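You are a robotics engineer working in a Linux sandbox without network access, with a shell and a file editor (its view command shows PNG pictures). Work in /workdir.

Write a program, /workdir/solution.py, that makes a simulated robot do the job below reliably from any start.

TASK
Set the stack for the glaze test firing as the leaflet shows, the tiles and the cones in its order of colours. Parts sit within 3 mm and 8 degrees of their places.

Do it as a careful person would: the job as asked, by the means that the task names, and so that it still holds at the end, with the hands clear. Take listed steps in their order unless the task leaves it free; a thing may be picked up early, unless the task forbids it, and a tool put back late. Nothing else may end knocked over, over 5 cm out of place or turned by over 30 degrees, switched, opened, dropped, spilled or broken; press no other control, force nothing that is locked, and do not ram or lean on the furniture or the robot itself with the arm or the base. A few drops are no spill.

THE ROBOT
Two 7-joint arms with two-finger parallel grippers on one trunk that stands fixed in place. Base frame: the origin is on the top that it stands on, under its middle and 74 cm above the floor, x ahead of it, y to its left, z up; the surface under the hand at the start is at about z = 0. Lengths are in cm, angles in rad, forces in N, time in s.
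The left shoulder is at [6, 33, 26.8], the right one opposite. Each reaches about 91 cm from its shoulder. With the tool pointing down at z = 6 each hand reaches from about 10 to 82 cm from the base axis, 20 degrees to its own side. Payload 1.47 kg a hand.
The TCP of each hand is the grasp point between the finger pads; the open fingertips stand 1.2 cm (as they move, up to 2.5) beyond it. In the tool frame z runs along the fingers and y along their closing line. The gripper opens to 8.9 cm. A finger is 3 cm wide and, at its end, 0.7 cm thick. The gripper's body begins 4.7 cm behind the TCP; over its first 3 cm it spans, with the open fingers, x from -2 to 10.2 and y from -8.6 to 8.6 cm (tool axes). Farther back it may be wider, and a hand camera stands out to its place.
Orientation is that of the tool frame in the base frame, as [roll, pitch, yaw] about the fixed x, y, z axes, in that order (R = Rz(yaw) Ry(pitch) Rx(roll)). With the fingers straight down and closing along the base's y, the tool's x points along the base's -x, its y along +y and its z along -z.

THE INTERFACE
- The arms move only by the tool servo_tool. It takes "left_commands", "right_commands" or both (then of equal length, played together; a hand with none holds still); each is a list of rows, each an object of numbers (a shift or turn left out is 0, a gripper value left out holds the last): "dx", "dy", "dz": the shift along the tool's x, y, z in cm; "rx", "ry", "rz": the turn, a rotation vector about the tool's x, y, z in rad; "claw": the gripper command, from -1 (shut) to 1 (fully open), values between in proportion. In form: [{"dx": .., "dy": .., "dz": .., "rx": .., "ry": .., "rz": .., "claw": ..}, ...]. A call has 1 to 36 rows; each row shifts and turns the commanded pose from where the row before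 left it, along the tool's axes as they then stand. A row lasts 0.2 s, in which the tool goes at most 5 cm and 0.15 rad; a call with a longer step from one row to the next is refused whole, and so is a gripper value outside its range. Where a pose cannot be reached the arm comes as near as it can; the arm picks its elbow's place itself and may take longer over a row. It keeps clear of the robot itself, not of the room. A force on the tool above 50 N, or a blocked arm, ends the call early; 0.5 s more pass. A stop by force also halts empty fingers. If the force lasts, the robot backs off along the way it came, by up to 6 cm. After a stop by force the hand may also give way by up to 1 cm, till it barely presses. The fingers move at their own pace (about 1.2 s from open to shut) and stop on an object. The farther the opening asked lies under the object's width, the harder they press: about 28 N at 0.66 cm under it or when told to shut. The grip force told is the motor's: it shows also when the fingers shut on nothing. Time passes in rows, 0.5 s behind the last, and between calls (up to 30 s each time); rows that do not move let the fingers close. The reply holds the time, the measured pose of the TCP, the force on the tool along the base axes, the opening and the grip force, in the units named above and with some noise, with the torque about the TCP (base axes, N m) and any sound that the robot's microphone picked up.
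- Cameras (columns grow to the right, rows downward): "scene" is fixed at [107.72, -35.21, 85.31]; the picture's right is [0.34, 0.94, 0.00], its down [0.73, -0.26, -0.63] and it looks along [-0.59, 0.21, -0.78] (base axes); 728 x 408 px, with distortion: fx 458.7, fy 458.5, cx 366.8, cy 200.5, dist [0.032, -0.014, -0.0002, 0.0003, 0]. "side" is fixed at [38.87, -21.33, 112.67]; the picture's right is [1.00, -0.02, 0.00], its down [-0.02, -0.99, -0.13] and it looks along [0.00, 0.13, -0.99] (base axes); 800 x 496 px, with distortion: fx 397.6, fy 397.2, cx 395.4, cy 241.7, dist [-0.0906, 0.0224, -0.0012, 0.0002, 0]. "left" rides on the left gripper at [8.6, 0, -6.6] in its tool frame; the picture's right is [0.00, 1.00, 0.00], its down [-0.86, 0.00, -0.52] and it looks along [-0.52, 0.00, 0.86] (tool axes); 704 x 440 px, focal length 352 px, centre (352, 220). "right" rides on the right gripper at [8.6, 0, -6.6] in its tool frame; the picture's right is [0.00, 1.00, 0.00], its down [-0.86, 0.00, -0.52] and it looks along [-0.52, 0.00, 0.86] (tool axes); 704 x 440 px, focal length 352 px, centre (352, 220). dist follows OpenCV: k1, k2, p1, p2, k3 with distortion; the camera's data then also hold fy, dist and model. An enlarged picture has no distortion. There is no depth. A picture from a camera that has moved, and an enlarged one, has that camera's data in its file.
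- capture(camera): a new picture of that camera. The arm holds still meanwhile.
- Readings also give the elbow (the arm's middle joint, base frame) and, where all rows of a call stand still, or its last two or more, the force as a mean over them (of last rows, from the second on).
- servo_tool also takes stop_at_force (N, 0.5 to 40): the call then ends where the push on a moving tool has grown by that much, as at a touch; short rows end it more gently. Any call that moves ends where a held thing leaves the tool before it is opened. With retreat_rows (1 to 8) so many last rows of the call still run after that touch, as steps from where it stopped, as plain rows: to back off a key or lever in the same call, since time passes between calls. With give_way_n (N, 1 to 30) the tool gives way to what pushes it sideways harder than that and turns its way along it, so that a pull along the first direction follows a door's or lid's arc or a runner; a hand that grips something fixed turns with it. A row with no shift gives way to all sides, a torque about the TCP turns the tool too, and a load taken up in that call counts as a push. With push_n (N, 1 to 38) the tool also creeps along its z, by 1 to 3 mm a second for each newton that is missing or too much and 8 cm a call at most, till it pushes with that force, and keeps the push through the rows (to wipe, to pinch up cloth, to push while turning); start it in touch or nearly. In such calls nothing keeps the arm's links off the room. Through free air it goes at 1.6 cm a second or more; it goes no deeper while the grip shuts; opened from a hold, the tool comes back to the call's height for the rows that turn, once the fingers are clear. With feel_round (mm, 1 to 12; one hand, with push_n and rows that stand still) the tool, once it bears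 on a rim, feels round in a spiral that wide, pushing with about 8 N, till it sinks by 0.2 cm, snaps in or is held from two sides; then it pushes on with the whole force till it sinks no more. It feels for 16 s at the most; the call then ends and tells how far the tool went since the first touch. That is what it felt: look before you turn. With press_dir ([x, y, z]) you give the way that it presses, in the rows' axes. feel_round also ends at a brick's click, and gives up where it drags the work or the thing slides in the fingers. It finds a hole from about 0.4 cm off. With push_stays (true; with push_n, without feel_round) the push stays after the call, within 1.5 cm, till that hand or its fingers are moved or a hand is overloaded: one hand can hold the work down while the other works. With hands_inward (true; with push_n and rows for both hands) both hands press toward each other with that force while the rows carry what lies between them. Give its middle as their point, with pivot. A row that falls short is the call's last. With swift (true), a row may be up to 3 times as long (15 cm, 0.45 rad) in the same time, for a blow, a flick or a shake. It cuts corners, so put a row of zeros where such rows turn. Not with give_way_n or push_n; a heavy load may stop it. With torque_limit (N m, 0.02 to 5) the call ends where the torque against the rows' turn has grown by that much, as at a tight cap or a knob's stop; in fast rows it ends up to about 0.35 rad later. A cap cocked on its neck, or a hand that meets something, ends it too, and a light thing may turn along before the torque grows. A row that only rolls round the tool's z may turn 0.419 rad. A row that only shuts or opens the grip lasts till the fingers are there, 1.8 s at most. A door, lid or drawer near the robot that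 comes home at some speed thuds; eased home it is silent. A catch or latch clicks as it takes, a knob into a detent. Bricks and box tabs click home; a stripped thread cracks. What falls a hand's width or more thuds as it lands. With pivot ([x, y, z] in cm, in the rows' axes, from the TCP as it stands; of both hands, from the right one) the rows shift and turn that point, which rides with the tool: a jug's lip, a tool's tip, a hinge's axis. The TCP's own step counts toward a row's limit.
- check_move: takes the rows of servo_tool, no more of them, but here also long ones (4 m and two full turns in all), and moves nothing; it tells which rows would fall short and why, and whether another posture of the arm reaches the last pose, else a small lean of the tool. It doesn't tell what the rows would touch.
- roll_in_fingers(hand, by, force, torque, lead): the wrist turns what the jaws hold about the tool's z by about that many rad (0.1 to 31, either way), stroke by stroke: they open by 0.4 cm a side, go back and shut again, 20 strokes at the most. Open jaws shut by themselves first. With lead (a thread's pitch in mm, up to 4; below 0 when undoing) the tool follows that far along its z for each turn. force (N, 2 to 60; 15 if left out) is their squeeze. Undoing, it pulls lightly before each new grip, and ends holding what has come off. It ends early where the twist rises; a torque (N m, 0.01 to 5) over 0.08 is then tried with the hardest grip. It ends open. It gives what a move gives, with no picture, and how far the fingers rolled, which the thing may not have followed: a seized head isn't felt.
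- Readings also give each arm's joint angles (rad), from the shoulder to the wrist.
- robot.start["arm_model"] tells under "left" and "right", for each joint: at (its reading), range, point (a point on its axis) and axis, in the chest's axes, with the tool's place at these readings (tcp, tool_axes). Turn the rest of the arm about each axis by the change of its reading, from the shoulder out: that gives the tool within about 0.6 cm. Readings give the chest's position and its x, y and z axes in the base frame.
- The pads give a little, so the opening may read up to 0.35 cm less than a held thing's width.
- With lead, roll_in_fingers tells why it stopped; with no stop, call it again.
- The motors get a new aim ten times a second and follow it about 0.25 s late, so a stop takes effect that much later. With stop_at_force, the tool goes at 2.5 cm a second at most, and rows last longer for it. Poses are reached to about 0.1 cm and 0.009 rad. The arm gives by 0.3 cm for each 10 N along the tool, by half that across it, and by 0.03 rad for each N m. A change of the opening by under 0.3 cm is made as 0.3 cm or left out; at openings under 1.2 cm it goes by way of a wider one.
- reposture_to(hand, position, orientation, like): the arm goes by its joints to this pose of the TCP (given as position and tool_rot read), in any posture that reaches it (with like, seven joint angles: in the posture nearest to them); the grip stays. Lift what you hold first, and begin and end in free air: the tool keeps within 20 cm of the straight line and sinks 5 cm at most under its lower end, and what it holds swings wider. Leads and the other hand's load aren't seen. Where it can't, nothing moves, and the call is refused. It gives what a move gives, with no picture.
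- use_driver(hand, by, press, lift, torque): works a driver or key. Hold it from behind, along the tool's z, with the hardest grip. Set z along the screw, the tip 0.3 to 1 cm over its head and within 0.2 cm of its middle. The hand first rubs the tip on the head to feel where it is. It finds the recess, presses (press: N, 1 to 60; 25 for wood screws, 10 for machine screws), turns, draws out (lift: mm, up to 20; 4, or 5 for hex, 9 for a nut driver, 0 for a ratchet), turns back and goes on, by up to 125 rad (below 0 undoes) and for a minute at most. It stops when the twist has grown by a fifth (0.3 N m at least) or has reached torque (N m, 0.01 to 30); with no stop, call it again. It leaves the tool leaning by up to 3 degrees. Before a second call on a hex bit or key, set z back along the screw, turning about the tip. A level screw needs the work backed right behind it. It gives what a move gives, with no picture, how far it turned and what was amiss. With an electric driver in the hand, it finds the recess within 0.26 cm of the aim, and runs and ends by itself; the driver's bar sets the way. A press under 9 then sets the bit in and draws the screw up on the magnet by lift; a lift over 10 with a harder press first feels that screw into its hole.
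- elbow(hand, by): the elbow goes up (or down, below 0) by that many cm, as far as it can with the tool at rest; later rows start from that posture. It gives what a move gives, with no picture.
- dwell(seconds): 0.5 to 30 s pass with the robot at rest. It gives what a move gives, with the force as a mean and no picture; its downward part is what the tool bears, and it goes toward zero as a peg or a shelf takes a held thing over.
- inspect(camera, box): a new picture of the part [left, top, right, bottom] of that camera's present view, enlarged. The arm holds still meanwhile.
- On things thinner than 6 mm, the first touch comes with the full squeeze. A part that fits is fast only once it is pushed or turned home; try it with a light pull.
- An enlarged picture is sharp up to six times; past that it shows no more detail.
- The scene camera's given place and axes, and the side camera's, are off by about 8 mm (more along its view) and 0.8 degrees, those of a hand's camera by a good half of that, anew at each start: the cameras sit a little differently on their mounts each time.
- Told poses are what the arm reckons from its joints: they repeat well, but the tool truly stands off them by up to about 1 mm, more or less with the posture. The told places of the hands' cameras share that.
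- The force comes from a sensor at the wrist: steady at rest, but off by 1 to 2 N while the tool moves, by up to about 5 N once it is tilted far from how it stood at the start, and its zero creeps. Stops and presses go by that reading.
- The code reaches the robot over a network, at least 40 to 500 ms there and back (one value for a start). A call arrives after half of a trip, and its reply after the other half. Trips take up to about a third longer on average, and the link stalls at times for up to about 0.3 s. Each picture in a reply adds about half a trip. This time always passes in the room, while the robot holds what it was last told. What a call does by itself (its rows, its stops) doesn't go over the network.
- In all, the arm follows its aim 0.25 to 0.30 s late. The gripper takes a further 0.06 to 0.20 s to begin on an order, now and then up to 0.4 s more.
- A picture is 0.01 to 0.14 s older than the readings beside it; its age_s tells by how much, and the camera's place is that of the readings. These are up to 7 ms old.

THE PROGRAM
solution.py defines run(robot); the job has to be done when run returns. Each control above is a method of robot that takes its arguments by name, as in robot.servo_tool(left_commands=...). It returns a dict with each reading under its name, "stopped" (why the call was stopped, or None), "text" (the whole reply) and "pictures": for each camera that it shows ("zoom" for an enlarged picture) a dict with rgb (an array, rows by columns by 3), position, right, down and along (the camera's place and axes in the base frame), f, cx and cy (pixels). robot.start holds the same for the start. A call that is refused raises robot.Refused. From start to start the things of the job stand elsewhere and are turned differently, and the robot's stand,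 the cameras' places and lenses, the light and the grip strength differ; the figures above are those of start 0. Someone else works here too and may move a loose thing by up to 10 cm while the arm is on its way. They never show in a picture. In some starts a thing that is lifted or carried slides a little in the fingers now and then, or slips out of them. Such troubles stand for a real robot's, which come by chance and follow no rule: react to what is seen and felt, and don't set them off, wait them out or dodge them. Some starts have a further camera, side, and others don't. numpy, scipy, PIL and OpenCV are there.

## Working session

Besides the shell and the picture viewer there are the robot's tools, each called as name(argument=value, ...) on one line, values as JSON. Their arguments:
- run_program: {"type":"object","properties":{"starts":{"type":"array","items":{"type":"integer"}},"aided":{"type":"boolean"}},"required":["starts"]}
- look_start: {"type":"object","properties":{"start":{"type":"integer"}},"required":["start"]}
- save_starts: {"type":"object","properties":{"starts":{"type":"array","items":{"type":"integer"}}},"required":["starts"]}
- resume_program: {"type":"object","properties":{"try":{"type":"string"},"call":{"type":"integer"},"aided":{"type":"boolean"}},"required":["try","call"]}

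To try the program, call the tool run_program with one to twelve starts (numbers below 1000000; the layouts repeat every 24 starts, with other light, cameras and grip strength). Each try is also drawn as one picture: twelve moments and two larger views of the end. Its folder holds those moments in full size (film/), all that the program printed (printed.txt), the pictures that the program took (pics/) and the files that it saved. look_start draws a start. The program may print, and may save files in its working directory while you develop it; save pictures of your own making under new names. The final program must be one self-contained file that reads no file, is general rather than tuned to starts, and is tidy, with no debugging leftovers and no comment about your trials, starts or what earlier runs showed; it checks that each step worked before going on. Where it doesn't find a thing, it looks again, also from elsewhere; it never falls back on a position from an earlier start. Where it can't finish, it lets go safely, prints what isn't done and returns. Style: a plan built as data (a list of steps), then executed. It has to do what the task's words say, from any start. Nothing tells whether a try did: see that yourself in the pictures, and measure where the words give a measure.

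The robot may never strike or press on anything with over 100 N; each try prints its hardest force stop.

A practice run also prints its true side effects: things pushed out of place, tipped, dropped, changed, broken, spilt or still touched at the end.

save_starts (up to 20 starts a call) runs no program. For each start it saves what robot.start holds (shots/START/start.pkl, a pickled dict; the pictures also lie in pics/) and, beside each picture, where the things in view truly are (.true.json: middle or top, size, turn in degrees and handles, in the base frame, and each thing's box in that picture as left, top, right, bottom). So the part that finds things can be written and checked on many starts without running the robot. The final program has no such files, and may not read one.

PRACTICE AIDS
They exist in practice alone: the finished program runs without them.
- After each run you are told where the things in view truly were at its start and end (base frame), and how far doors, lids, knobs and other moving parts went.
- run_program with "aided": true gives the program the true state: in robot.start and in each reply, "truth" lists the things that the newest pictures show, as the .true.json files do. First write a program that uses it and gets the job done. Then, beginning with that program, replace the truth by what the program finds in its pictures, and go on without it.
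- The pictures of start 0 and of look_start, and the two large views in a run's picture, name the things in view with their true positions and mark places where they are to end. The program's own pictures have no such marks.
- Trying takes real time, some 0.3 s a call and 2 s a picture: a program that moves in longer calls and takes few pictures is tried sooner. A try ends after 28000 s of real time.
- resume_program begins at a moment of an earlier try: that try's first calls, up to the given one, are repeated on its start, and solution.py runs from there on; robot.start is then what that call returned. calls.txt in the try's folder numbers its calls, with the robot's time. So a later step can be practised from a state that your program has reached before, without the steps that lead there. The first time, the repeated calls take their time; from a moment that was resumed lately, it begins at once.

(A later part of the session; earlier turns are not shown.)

```bash
cd /workdir && ls && wc -l src/*.py && cat tmp/lg.sh && ls runs | tail -30
```

```text
build.py
dev.py
pics
runs
shots
solution.py
src
start0
tmp
    33 src/00_head.py
   119 src/10_geometry.py
   169 src/20_arm.py
   149 src/30_parts.py
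   159 src/40_view.py
   263 src/45_fit.py
   202 src/50_space.py
   162 src/55_grips.py
   116 src/60_rig.py
    58 src/65_table.py
   359 src/70_bench.py
   194 src/75_planner.py
   355 src/80_handler.py
   220 src/99_run.py
  2558 total
# usage: lg RUN [from-pattern]
lg(){ sed -n "/${2:-STEP}/,\$p" runs/$1/log.txt | grep -v '^  \|^$' | sed 's/ c[0-9]*\]/]/; s/  */ /g' | cut -c1-${3:-200}; }
# usage: pr RUNPREFIX  -> deduped troubles
pr(){ for d in $(ls -d runs/$1_start* | sort -V); do echo "== $d"; grep 'PRINT\|STOPPED\|REFUSED\|NUDGE\|reloc\|replan\|rival\|Error' $d/log.txt | sed 's/ t[0-9]* c[0-9]*\]/]/; s/  */ /g' | cut -c1-${2:-120} | awk '{k=$2 $3 $4 $5 $6 $7 $8; if(!(k in s)) print; s[k]=1}' | head -${3:-7}; done; }
rng () 
{ 
    awk -v a=$2 -v b=$3 '{n=substr($1,2)+0} n>=a&&n<=b' runs/$1/log.txt | sed 's/ t[0-9]* c[0-9]*\]/]/; s/  */ /g' | cut -c1-${4:-130}
}
ts () 
{ 
    awk '/STEP top shelf/{p=1} p{print} /DONE top shelf/{exit}' runs/$1/log.txt | sed 's/ t[0-9]* c[0-9]*\]/]/; s/  */ /g' | grep -v "make way\|refit bottom" | cut -c1-${2:-110} | head -${3:-14}
}
dr(){ for d in $(ls -d runs/$1* | sort -V); do echo "== $d"; grep 'INJECT\|PRINT\|STOPPED\|reloc\|GIVEUP\|Error\|Stuck\|STEP.*\[.*\]' $d/log.txt | grep -v "injected\|slipped out" | sed 's/ t[0-9]* c[0-9]*\]/]/; s/  */ /g; s/PRINT //' | cut -c1-${2:-100} | awk '{k=$2 $3 $4 $5 $6 $7 $8 $9; if(k!=p) print; p=k}' | head -${3:-60}; done; }
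020_start25
020_start26
020_start28
020_start29
020_start30
020_start31
020_start37
020_start38
020_start39
020_start8
021_start25
021_start26
021_start28
021_start29
021_start30
021_start31
021_start37
021_start38
021_start39
021_start8
022_start25
022_start26
022_start28
022_start29
022_start30
022_start31
022_start33
022_start38
022_start39
022_start41
```

```bash
cd /workdir && cat src/80_handler.py src/99_run.py
```

```text
# ------------------------------------------------------------- picking up and setting down

TOUCH = 4.0             # N; a guarded move ends at this force
HOVER = 1.0             # the last look is taken this far above where a part first touches
EMPTY_JAWS = 0.3        # jaws that stand closer than this hold nothing
# Where a part that sits on a rim is tried next: along the camera's view, and across it.
HOPS = [(0, 0), (0.2, 0), (-0.2, 0), (0.1, 0.2), (-0.1, -0.2), (0.4, 0), (-0.4, 0), (-0.1, 0.2), (0.1, -0.2)]


class Place(namedtuple("Place", "base offset")):
    """Where a part is to stand: in the axes of the thing under it, or else on the table."""

    @property
    def pose(self):
        return self.base.pose @ self.offset if self.base else self.offset


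class Lost(Trouble):
    """A thing is not where it was thought to be."""

    def __init__(self, thing, message):
        super().__init__(f"the {thing.kind.name} {message}")
        self.thing = thing


class Gauge:
    """Measures things from close by: on the table, in the stack and in the fingers."""

    def __init__(self, bench):
        self.bench, self.rig = bench, bench.rig
        self.looks = {}     # how the thing in each hand last showed to that hand's camera

    def track(self, thing, views):
        """Measures a loose thing again; if it fits badly, also looks round about."""
        others = self.bench.others(thing)
        turns = [0] if stands_round(thing) or thing.kind.turns == 3 else [-0.15, 0, 0.15]
        score, found = search(thing.kind, thing.pose, views, others, 1.5, turns)
        support = settle(found, views, others)
        note("  track", thing.kind.name, round(score, 2), round(support.share, 2), support.count, (found.pose - thing.pose)[:2, 3].round(2), off(found))  #D
        if support.share < 0.6 or gap(found.pose, thing.pose)[0] > 0.8:
            area = self.bench.table.area(0.5, thing.middle, 13)
            stand = at(*-thing.middle[:2]) @ thing.pose
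            for rival in find(thing.kind, [stand], views, others, area):
                better = settle(rival, views, others)
                note("  rival", round(better.share, 2), better.count, (rival.pose - thing.pose)[:2, 3].round(2), off(rival))  #D
                if better.share > support.share + 0.05:
                    score, found, support = 1, rival, better
        if score < 0.2 or support.share < 0.4:
            raise Lost(thing, "is not where it was")
        thing.pose = aligned(thing.kind, found.pose, thing.pose)

    def refit(self, thing, views):
        """The support for a thing that is known to a few millimetres, and the change in its pose."""
        results, others = [], self.bench.others(thing)
        for shift in (0, -0.25, 0.25) if thing.kind in (SETTER, PLAQUE) else (0,):
            trial = Thing(thing.kind, thing.pose @ at(shift))
            support = fit([trial], views, others, {trial: on_table(trial, 0.2, 0.05)}, (0.4, 0.2, 0.15))[trial]
            results.append((support.share - 0.04 * abs(shift), support, trial.pose))
        _, support, pose = max(results, key=lambda result: result[0])
        note("  refit", thing.kind.name, round(support.share, 2), support.count, (pose - thing.pose)[:2, 3].round(2), off(Thing(thing.kind, pose)))  #D
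        return support, pose @ inverse(thing.pose) if support.share > 0.3 else np.eye(4)

    def anchor(self, thing, views):
        """Moves the whole stack to where these views show the shelf that a thing is on.

        That takes up the error of the arm's reckoning, so that it cancels between two things.
        """
        while thing.kind not in (BOTTOM_SHELF, TOP_SHELF):
            thing = thing.place.base
        support, change = self.refit(thing, views)
        self.bench.shift(self.bench.of_kind(BOTTOM_SHELF)[0], change)
        return support

    def measure(self, thing, views):
        """Measures a thing after all that is under it, down to its shelf. Returns its support."""
        if thing.kind in (BOTTOM_SHELF, TOP_SHELF):
            return self.anchor(thing, views)
        if thing.place:
            self.measure(thing.place.base, views)
        support, change = self.refit(thing, views)
        self.bench.shift(thing, change)
        return support

    def look_round(self, things, sides):
        """Measures things against each other in views from so many sides. Returns their supports."""
        yaws = yaw_of(things[0].pose) + np.pi / 4 + np.arange(sides) * 2 * np.pi / sides
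        views = list(filter(None, (self.bench.look_at(things, (24, 36), yaw=yaw) for yaw in yaws)))
        for view in views:
            view.screens = view.bare
        if things[0].kind is BOTTOM_SHELF:
            self.anchor(things[0], views)
        rest = {rider: inverse(rider.place.base.pose) @ rider.pose
                for rider in self.bench.riders(things[0]) if rider not in things}
        freedoms = {view: freedom(ARM_SPREAD) for view in views}
        for thing in things:
            if thing.kind is TOP_SHELF and not self.bench.riders(thing):
                settle(thing, views, self.bench.things)
            sagging = freedom((0.2, 0.2, 0.15, 0.015, 0.015, 0.05))
            freedoms[thing] = on_table(thing, 0.2, 0.05) if thing in self.bench.things else sagging
        supports = fit(things, views, self.bench.things, freedoms, (0.4, 0.3, 0.15, 0.15))
        for rider, offset in rest.items():
            rider.pose = rider.place.base.pose @ offset
        note("  round", len(views), [(t.kind.name[:3], round(s.share, 2), s.count) for t, s in supports.items()], off(things[0]), off(things[-1]))  #D
        return supports

    def watch(self, hand, base):
        """Measures the shelf that a hand holds against a base, with the other hand's camera."""
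        (held,) = self.rig.carried([hand])
        if self.look_round([base, held], 3)[held].share > 0.6:
            self.rig.loads[hand].pose = inverse(self.rig.tool(hand)) @ held.pose

    def open_view(self, hand):
        """A view in which what the hands hold hides nothing."""
        view = self.rig.view(hand)
        view.screens = view.bare
        return view

    def memorise(self, hand, view, along):
        """Notes how a load shows to its hand's camera. It may be off that far along the jaws."""
        load, (seen,) = self.rig.loads[hand], self.rig.carried([hand])
        level = inverse(load.pose) @ self.plumb(hand)
        spreads = freedom((along, 0.15, 0.02, 0.01, 0, 0.02), level)
        support = fit([seen], [view], self.bench.things, {seen: spreads}, (0.3, 0.15, 0.15))[seen]
        d = inverse(self.rig.tool(hand)) @ seen.pose @ inverse(load.pose)  #D
        note("  memorise", round(support.share, 2), support.count, d[:3, 3].round(2), rotation_vector(d[:3, :3]).round(3), off(seen))  #D
        load.pose = inverse(self.rig.tool(hand)) @ seen.pose
        self.looks[hand] = as_seen(seen, view, self.bench.things)

    def plumb(self, hand):
        """The tool's axes, turned about the jaws' line until z points down."""
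        tool = self.rig.tool(hand)
        return frame(spin(1, -np.arctan2(tool[2, 0], -tool[2, 2])))

    def look(self, hand, afresh=False):
        """Takes a view with a hand's camera, and measures in it how far the load has slid."""
        view, load, (held,) = self.open_view(hand), self.rig.loads[hand], self.rig.carried([hand])
        tool, plumb = self.rig.tool(hand), self.plumb(hand)
        sliding = freedom((0.1, 0.05, 0.8, 0.01, 0.02, 0.02), inverse(load.pose) @ plumb)
        trials = [(0, 0 * sliding, (0.15,))] + [(drop, sliding, (0.8, 0.5, 0.3, 0.15, 0.15)) for drop in (0, 0.6, 1.2)]
        results = []
        for drop, spread, reaches in trials:
            seen = Thing(self.looks[hand], tool @ plumb @ at(z=drop) @ inverse(plumb) @ load.pose)
            share, count = fit([seen], [view], self.bench.things, {seen: spread}, reaches)[seen]
            results.append((share + (0.015 + 1.5 / (count + 5)) * (not spread.any()), seen.pose))
        share, held.pose = max(results, key=lambda result: result[0])
        d = inverse(tool) @ held.pose @ inverse(load.pose)  #D
        note("  in hand", [round(r[0], 2) for r in results], d[:3, 3].round(2), rotation_vector(d[:3, :3]).round(3), off(held))  #D
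        load.pose = inverse(tool) @ held.pose
        if afresh:
            self.memorise(hand, view, 0.08)
        view.screens = self.rig.screens()
        return view


class Handler:
    """Picks parts up and sets them down, guided by the hand cameras."""

    def __init__(self, bench):
        self.bench, self.rig, self.gauge = bench, bench.rig, Gauge(bench)

    def reach(self, hand, poses, pace=1.5, guard=None):
        """Moves the tool through the poses, and checks that it gets there."""
        for _ in range(3):
            stopped = self.rig.glide(hand, poses, pace, guard)
            if stopped:
                raise Trouble(f"the {hand} hand was stopped: {stopped}")
            if self.rig.on_aim(hand):
                return
            poses = poses[-1:]
        distance, angle = gap(self.rig.tool(hand), poses[-1])
        if distance > 0.4 or angle > 0.05:
            raise Trouble(f"the {hand} hand falls short")

    def withdraw(self, hand):
        """Takes a hand that is among the things back to where it has room."""
        space, tool = self.bench.space_now(hand), self.rig.tool(hand)
        if space.hand_room(tool[None])[0] < TRAVEL_ROOM - 0.5:
            ways = np.array([[at(z=up * n) @ tool @ at(z=-back * n) for n in range(1, 7)]
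                             for up, back in ((1.3, 0), (0, 1.3), (0.9, 0.9))])
            self.rig.glide(hand, max(ways, key=lambda way: space.hand_room(way).sum()), 1.0)

    def check_hold(self, hand):
        """Makes sure that a load is still there; after a stop, the jaws first get time to shut."""
        load = self.rig.loads[hand]
        if self.rig.readings.get("stopped"):
            self.rig.jaws(hand, 0)
        if self.rig.width(hand) < EMPTY_JAWS:
            self.let_go(hand, FULL_OPENING / 2)
            raise Lost(load, "has slipped out of the fingers")

    def grasp(self, thing, leg):
        """Goes to a thing and grips it.

        Returns how far it stood off the planned station, or None if that has to be planned anew.
        """
        hand, station, planned = leg.hand, leg.station, thing.pose
        self.rig.jaws(hand, station.opening)
        self.bench.go(leg)
        for poses, pace, guard in ((station.empty[-2:0:-1], 1.5, None), (station.empty[:1], 0.3, TOUCH + 2)):
            if not thing.place:
                self.gauge.track(thing, [self.rig.view(hand)])
            elif thing.kind is not TOP_SHELF:
                self.gauge.anchor(thing, [self.rig.view(hand)])
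            shift = thing.pose @ inverse(planned)
            distance, angle = gap(thing.pose, planned)
            room = self.bench.space_now(hand).hand_room(shift @ station.empty).min()
            if distance > 1.5 or angle > 0.2 or room < -0.05:
                note("  replan", distance, angle, room)  #D
                self.reach(hand, [station.empty[-1]])
                return None
            self.reach(hand, shift @ poses, pace, guard)
        miss = (inverse(self.rig.tool(hand)) @ shift @ station.empty[0])[:3, 3]
        self.rig.jaws(hand, 0)
        note("  gripped", self.rig.width(hand), self.rig.readings[hand + "_finger_force"], miss.round(2), self.rig.readings[hand + "_contact_force"])  #D
        if not -0.45 < self.rig.width(hand) - station.grip.width < (4 if station.grip.wedge else 0.3):
            self.rig.jaws(hand, station.opening)
            self.reach(hand, shift @ station.empty[1:])
            raise Lost(thing, "is not gripped as planned")
        self.bench.things.remove(thing)
        thing.pose, thing.place = at(miss[0], 0, miss[2]) @ inverse(station.grip.tool), None
        self.rig.loads[hand] = thing
        if thing.kind is not TOP_SHELF:
            self.gauge.memorise(hand, self.gauge.open_view(hand), 0.2 if station.grip.askew else 0.02)
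        return shift

    def pick(self, thing, leg):
        """Goes to a thing, grips it and lifts it, unless that has to be planned anew."""
        shift = self.grasp(thing, leg)
        if shift is not None:
            self.reach(leg.hand, shift @ leg.station.loaded[1:], 0.8)
            self.check_hold(leg.hand)

    def nudge(self, thing, leg, place):
        """Grips a thing that stands nearly at its place and shifts it there, with what stands on it."""
        riders = {rider: inverse(thing.pose) @ rider.pose for rider in self.bench.riders(thing)}
        if self.grasp(thing, leg) is None:
            return
        tool = self.rig.tool(leg.hand)
        pose = tool @ thing.pose
        goal = at(*place.pose[:2, 3], pose[2, 3], yaw_of(aligned(thing.kind, place.pose, pose))) @ inverse(
            at(*pose[:3, 3], yaw_of(pose))) @ tool
        if thing.kind is TOP_SHELF:
            self.rig.glide(leg.hand, [at(z=HOVER) @ tool, at(z=HOVER) @ goal], 0.2)
        self.rig.glide(leg.hand, [at(z=0.05) @ goal], 0.1, 2 * TOUCH)
        self.release(leg, place)
        for rider, offset in riders.items():
            rider.pose = thing.pose @ offset

    def hover(self, leg, place, target):
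        """Brings a load to just above its place; target() is the tool's pose there, as last measured."""
        hand, station, views = leg.hand, leg.station, []
        shelf = self.rig.loads[hand].kind is TOP_SHELF
        for n in range(4):
            if not shelf:
                views.append(self.gauge.look(hand, afresh=not n))
                if place.base and doubtful(self.gauge.measure(place.base, views)):
                    raise Lost(place.base, "is not where it was")
            elif n == 1 and place.base:
                self.gauge.watch(hand, place.base)
                self.bench.clear_for(hand, [station.posture, station.empty_posture])
            miss = ((target() - self.rig.tool(hand)) @ self.rig.loads[hand].pose)[:2, 3]
            note("  hover", n, miss.round(2))  #D
            if n > shelf and length(miss) < 0.15:
                return
            way = [] if n else list(target(0) @ inverse(station.loaded[0]) @ station.loaded[-2:0:-1])
            stopped = self.rig.glide(hand, way + [at(z=HOVER) @ target()], 1.0, 2 * TOUCH)
            self.check_hold(hand)
            if stopped:
                self.reach(hand, [at(z=HOVER) @ self.rig.tool(hand)])

    def put(self, leg, place):
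        """Carries the load along a leg, sets it down at a place and lets go."""
        hand, load = leg.hand, self.rig.loads[leg.hand]
        planned, sink = leg.station.loaded[0] @ load.pose, SINKS.get(load.kind, 0) * bool(place.base)

        def target(height=sink):
            return at(z=height) @ aligned(load.kind, place.pose, planned) @ inverse(load.pose)

        self.bench.go(leg)
        self.check_hold(hand)
        self.hover(leg, place, target)
        across = at(yaw=np.arctan2(-target(0)[0, 1], target(0)[1, 1]))
< truncated lines 283-285 >
...nk + 0.4), aside @ target(-0.35)], 0.12, TOUCH)
            high = (self.rig.tool(hand) @ load.pose - place.pose)[2, 3]
            note("  down", hop, round(high, 2), bool(stopped), self.rig.readings[hand + "_contact_force"])  #D
            self.check_hold(hand)
            if high < 0.5:
                break
            self.reach(hand, [aside @ target(max(sink, high) + 0.4)], 0.3)
        else:
            raise Trouble(f"the {load.kind.name} does not go down")
        if sink and place.base.kind is not PROP:
            self.drag_back(hand, place)
        self.release(leg, place)

    def drag_back(self, hand, place):
        """Draws a light base that has given way back to its own place, by the part set into it."""
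        for _ in range(3):
            self.gauge.measure(place.base, [self.rig.view(hand)])
            miss = (place.base.place.pose @ place.offset - place.pose)[:2, 3]
            note("  drag", miss.round(2))  #D
            if length(miss) < 0.11 or self.rig.glide(hand, [at(*miss) @ self.rig.tool(hand)], 0.1, 2 * TOUCH):
                return
            self.bench.shift(place.base, at(*miss / 2))

    def release(self, leg, place):
        """Lets go of a load that stands at the height of its place, and takes the hand away."""
        hand, station = leg.hand, leg.station
        load = self.rig.loads[hand]
        self.let_go(hand, station.opening)
        pose, rest = aligned(load.kind, load.pose, place.pose), frame(place.pose[:3, :3])
        load.pose = at(*pose[:2, 3], place.pose[2, 3], yaw_of(pose @ inverse(rest))) @ rest
        load.place = place if place.base else None
        self.reach(hand, self.rig.tool(hand) @ inverse(station.empty[0]) @ station.empty[1:], 1.0)

    def let_go(self, hand, opening):
        load = self.rig.loads[hand]
        load.pose = self.rig.tool(hand) @ load.pose
        self.rig.loads[hand] = None
        self.bench.things.append(load)
        self.rig.jaws(hand, opening)

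    def hand_over(self, leg, station):
        """Brings the shelf to where the other hand takes it at its station."""
        giver, taker = leg.hand, other_hand(leg.hand)
        shelf = self.rig.loads[giver]
        self.bench.go(leg)
        self.reach(giver, leg.station.loaded[-2::-1])
        self.check_hold(giver)
        planned = station.loaded[0] @ inverse(station.grip.tool)
        pose = aligned(TOP_SHELF, self.rig.tool(giver) @ shelf.pose, planned)
        shift = pose @ inverse(planned)
        self.rig.jaws(taker, station.opening + 1)
        self.bench.travel(taker, [station.empty_posture])
        self.reach(taker, shift @ station.empty[-2:0:-1])
        self.reach(taker, [shift @ station.empty[0]], 0.4, TOUCH + 2)
        self.rig.jaws(taker, 0)
        note("  both", self.rig.width(taker), self.rig.readings[taker + "_contact_force"])  #D
        if abs(self.rig.width(taker) - station.grip.width) > 0.4:
            self.rig.jaws(taker, station.opening + 1)
            self.reach(taker, shift @ station.empty[1:])
            raise Trouble("the other hand did not get hold of the shelf")
        shelf.pose = inverse(self.rig.tool(taker)) @ pose
        self.rig.loads[giver], self.rig.loads[taker] = None, shelf
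        self.rig.jaws(giver, station.opening + 1)
        self.reach(giver, self.rig.tool(giver) @ inverse(leg.station.empty[0]) @ leg.station.empty[1:])


def doubtful(support):
    """Whether enough of a thing's edges are in view to tell that they are not where they should be."""
    return support.count > 30 and support.share < 0.3


# ------------------------------------------------------------------------------- the job

# A part, the step whose part it stands on, and its pose in that part's axes.
Set = namedtuple("Set", "name kind base offset")
# A look from some sides at the parts of some steps, after which those that are off are set again.
Check = namedtuple("Check", "name steps sides")
NEAR_ENOUGH = 0.16      # a part that is farther off than this is corrected
ALLOWED = 0.27          # and after some corrections, or in a slot, it may be this far off


def make_plan(tiles, cones):
    """The leaflet's steps, with the tiles and cones in its order of colours."""
    setter = [Set("setter", SETTER, "bottom shelf", at(*BAR, 1.6)),
              *(Set(kind.name, kind, "setter", at(*slot, 0.6)) for kind, slot in zip(tiles, SLOTS))]
    props = [*(Set(f"prop {n}", PROP, "bottom shelf", at(*dot, 1.6)) for n, dot in enumerate(DOTS, 1)),
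             *(Set(f"extension {n}", EXTENSION, f"prop {n}", at(z=5.0)) for n in (1, 2, 3))]
    shelf = Set("top shelf", TOP_SHELF, "bottom shelf", at(z=9.4))
    plaque = [Set("plaque", PLAQUE, "top shelf", at(-2.0, -3.6, 0.9)),
              *(Set(kind.name, kind, "plaque", at(*socket, 0.5)) for kind, socket in zip(cones, SOCKETS))]
    cup = Set("cup", CUP, "top shelf", at(2.0, 3.0, 0.9))
    return [*setter, Check("check of the setter", setter, 3),
            *props, Check("check of the lower level", setter + props, 4),
            shelf, *plaque, Check("check of the plaque", plaque, 3),
            cup, Check("check of the upper level", [shelf, *plaque, cup], 4)]


class Job:
    """Works through the plan."""

    def __init__(self, bench, plan):
        self.bench, self.rig, self.handler = bench, bench.rig, Handler(bench)
        self.steps = {step.name: step for step in plan if isinstance(step, Set)}
        self.shelf = bench.of_kind(BOTTOM_SHELF)[0]
        self.parts, self.offsets = {"bottom shelf": self.shelf}, {"bottom shelf": np.eye(4)}
        for name, step in self.steps.items():
            self.offsets[name] = self.offsets[step.base] @ step.offset
            loose = [thing for thing in bench.of_kind(step.kind) if thing not in self.parts.values()]
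            self.parts[name] = min(loose, key=lambda thing: length(thing.middle - self.goal(step)[:3, 3]))
        # The leg that a hand is on, the grip on the load, and the load's place (None: the table).
        self.leg = self.grip = self.destination = None

    def goal(self, step):
        """The pose of a step's part in a perfect stack."""
        return self.shelf.pose @ self.offsets[step.name]

    def place(self, step):
        """The place of a step's part; on the top shelf it makes up for half of that shelf's error."""
        base = self.parts[step.base]
        share = 0.5 if base.kind is TOP_SHELF else 0
        return Place(base, between(step.offset, inverse(base.pose) @ self.goal(step), share))

    def miss(self, step):
        """How far a step's part is off its place, with a turn counted by what it does at the ends."""
        thing = self.parts[step.name]
        if not thing.place:
            return np.inf
        distance, angle = gap(aligned(step.kind, self.place(step).pose, thing.pose), thing.pose)
        return np.hypot(distance, angle * (1.5 if step.kind in SINKS else 5))

    def best_left(self, thing):
        """Whether a thing is held in place by the one under it, or is a shelf that bears others."""
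        return thing.kind in SINKS or thing.kind is TOP_SHELF and bool(self.bench.riders(thing))

    def fetch(self, thing, place, transfer):
        """Gets a thing into a hand, for a transfer toward a place."""
        direct = place and np.allclose(transfer.goal, place.pose)
        self.leg, self.grip = transfer.leg, transfer.leg.station.grip._replace(askew=0)
        self.destination = place if direct else Place(None, transfer.goal)
        note("STEP", thing.kind.name, self.leg.hand, round(self.leg.station.cost), "direct" if direct else transfer.goal[:3, 3])  #D
        self.handler.pick(thing, transfer.leg)

    def park(self, thing, keep_off):
        """Takes up a loose part to stand it elsewhere on the table."""
        transfer = Planner(self.bench, thing).parking([*keep_off, self.shelf.middle])
        if not transfer:
            raise Trouble(f"no way to move the {thing.kind.name} aside")
        self.fetch(thing, None, transfer)

    def in_the_way(self, thing, goal):
        """The loose part without which a hand could bring a thing to its goal."""
        loose = [part for part in self.parts.values() if not part.place and part not in (thing, self.shelf)]
        loose.sort(key=lambda part: length(part.middle - [thing.middle, goal[:3, 3]]).min())
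        for count, part in enumerate(loose[:4], 1):
            if Planner(self.bench, thing, self.bench.others(thing, *loose[:count])).transfer(goal):
                return part
        raise Trouble(f"no way to reach the {thing.kind.name}")

    def shut_in(self, step):
        """A later part that no hand could take any more once this step is done, or None."""
        things = self.bench.others(self.parts[step.name])
        then = [*things, Thing(step.kind, self.goal(step))]
        for part in self.parts.values():
            if part in things and not part.place and part is not self.shelf and length(part.middle - then[-1].middle) < 35:
                if (not Planner(self.bench, part, [thing for thing in then if thing is not part]).reachable()
                        and Planner(self.bench, part).reachable()):
                    return part
        return None

    def take(self, step):
        """Takes up a step's part, or first a part that has to make room for it."""
        thing, place = self.parts[step.name], self.place(step)
        later = self.shut_in(step)
        transfer = not later and Planner(self.bench, thing).transfer(place.pose)
        if transfer:
            self.fetch(thing, place, transfer)
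        else:
            self.park(later or self.in_the_way(thing, place.pose), [thing.middle])

    def deliver(self, hand):
        """Sets a load down at its destination or else on the table; the shelf may change hands."""
        thing = self.rig.loads[hand]
        planner, places = Planner(self.bench, thing), [self.destination] * bool(self.destination)
        for lying in (False, True)[:1 + bool(thing.kind.falls)] if thing.kind is not TOP_SHELF else ():
            places += [Place(None, pose) for pose in planner.parking_places([self.shelf.middle], lying)]
        for place in places:
            self.leg = planner.delivery(hand, self.grip, place.pose, self.rig.posture(hand))
            if self.leg:
                note(" put", hand, round(self.leg.station.cost), len(self.leg.route), "" if place.base else "table")  #D
                self.handler.put(self.leg, place)
                return self.verify(thing, hand)
        if thing.kind is not TOP_SHELF or not places:
            raise Trouble(f"no way to set the {thing.kind.name} down")
        pose, leg, station = planner.handover(hand, self.grip, self.destination.pose)
        note(" handover", pose[:3, 3])  #D
        self.handler.hand_over(leg, station)
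        self.grip = station.grip

    def verify(self, thing, hand):
        """Measures a thing that a hand has just left; if it shows badly, also from elsewhere."""
        gauge = self.handler.gauge
        if thing.kind is not TOP_SHELF and gauge.measure(thing, [self.rig.view(hand)]).share > 0.4:
            return
        support = gauge.look_round([self.shelf] * bool(thing.place) + [thing], 3)[thing]
        if support.share < (0.6 if thing.kind is TOP_SHELF else 0.35):
            raise Lost(thing, "does not stand where it was set")

    def nudge(self, step):
        thing = self.parts[step.name]
        transfer = Planner(self.bench, thing).pickup(None)
        if not transfer:
            raise Trouble(f"no way to reach the {step.name}")
        self.leg, self.grip, self.destination = transfer.leg, transfer.leg.station.grip, self.place(step)
        note("NUDGE", step.name, self.miss(step).round(2), self.leg.hand, round(self.leg.station.cost))  #D
        self.handler.nudge(thing, self.leg, self.destination)
        self.verify(thing, self.leg.hand)

    def recover(self, trouble):
        """Gets the hands clear after a trouble, and finds again what has gone astray."""
        if self.leg:
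            self.bench.shunned.append((self.leg.hand, self.leg.station.empty[0]))
        self.leg = None
        lost = [trouble.thing] if isinstance(trouble, Lost) else []
        for hand in HANDS:
            try:
                if self.rig.loads[hand]:
                    self.handler.check_hold(hand)
            except Lost as slip:
                print(f"{slip}.".capitalize())
                lost.append(slip.thing)
            self.handler.withdraw(hand)
        for thing in lost:
            self.bench.relocate(thing)

    def set(self, step):
        """Works on a step until its part is seen at its place."""
        thing, nudges, troubles = self.parts[step.name], 0, 0
        for _ in range(24):
            try:
                holder = next((hand for hand in HANDS if self.rig.loads[hand]), None)
                if holder:
                    self.deliver(holder)
                    if thing.place: note("DONE", step.name, [self.miss(step).round(2)])  #D
                elif step.base in self.steps and self.miss(self.steps[step.base]) > ALLOWED:
                    self.set(self.steps[step.base])
                elif self.miss(step) < (ALLOWED if nudges > 1 or self.best_left(thing) else NEAR_ENOUGH):
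                    return
                elif thing.place and step.kind not in SINKS:
                    nudges += 1
                    self.nudge(step)
                    note("DONE", step.name, [self.miss(step).round(2)])  #D
                else:
                    self.take(step)
            except Trouble as trouble:
                print(f"{step.name}: {trouble}.")
                troubles += 1
                if troubles > 7:
                    break
                if troubles % 3 == 0 and thing.kind is not TOP_SHELF:
                    self.destination = None
                self.recover(trouble)
        raise Stuck(f"the {step.name} could not be set")

    def check(self, check):
        """Measures the parts of some steps from all round, and sets those again that are off."""
        things = [self.parts[step.name] for step in check.steps]
        under = self.parts[check.steps[0].base]
        supports = self.handler.gauge.look_round([self.shelf, *[under] * (under is not self.shelf), *things], check.sides)
        note("CHECK", [(step.name[:3], self.miss(step).round(2)) for step in check.steps])  #D
        for thing in things:
            if doubtful(supports[thing]):
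                self.bench.relocate(thing)
        for step in check.steps:
            self.set(step)

    def do(self, step):
        if isinstance(step, Check):
            self.check(step)
        else:
            self.set(step)


def run(robot):
    bench = Bench(Rig(robot))
    bench.survey()
    plan = make_plan(bench.read_order(TILES, DRAWN_TILES), bench.read_order(CONES, DRAWN_CONES))
    dump(bench)  #D
    job = Job(bench, plan)
    for step in plan:
        job.do(step)
        dump(bench, f"after_{step.name}.pkl")  #D
```

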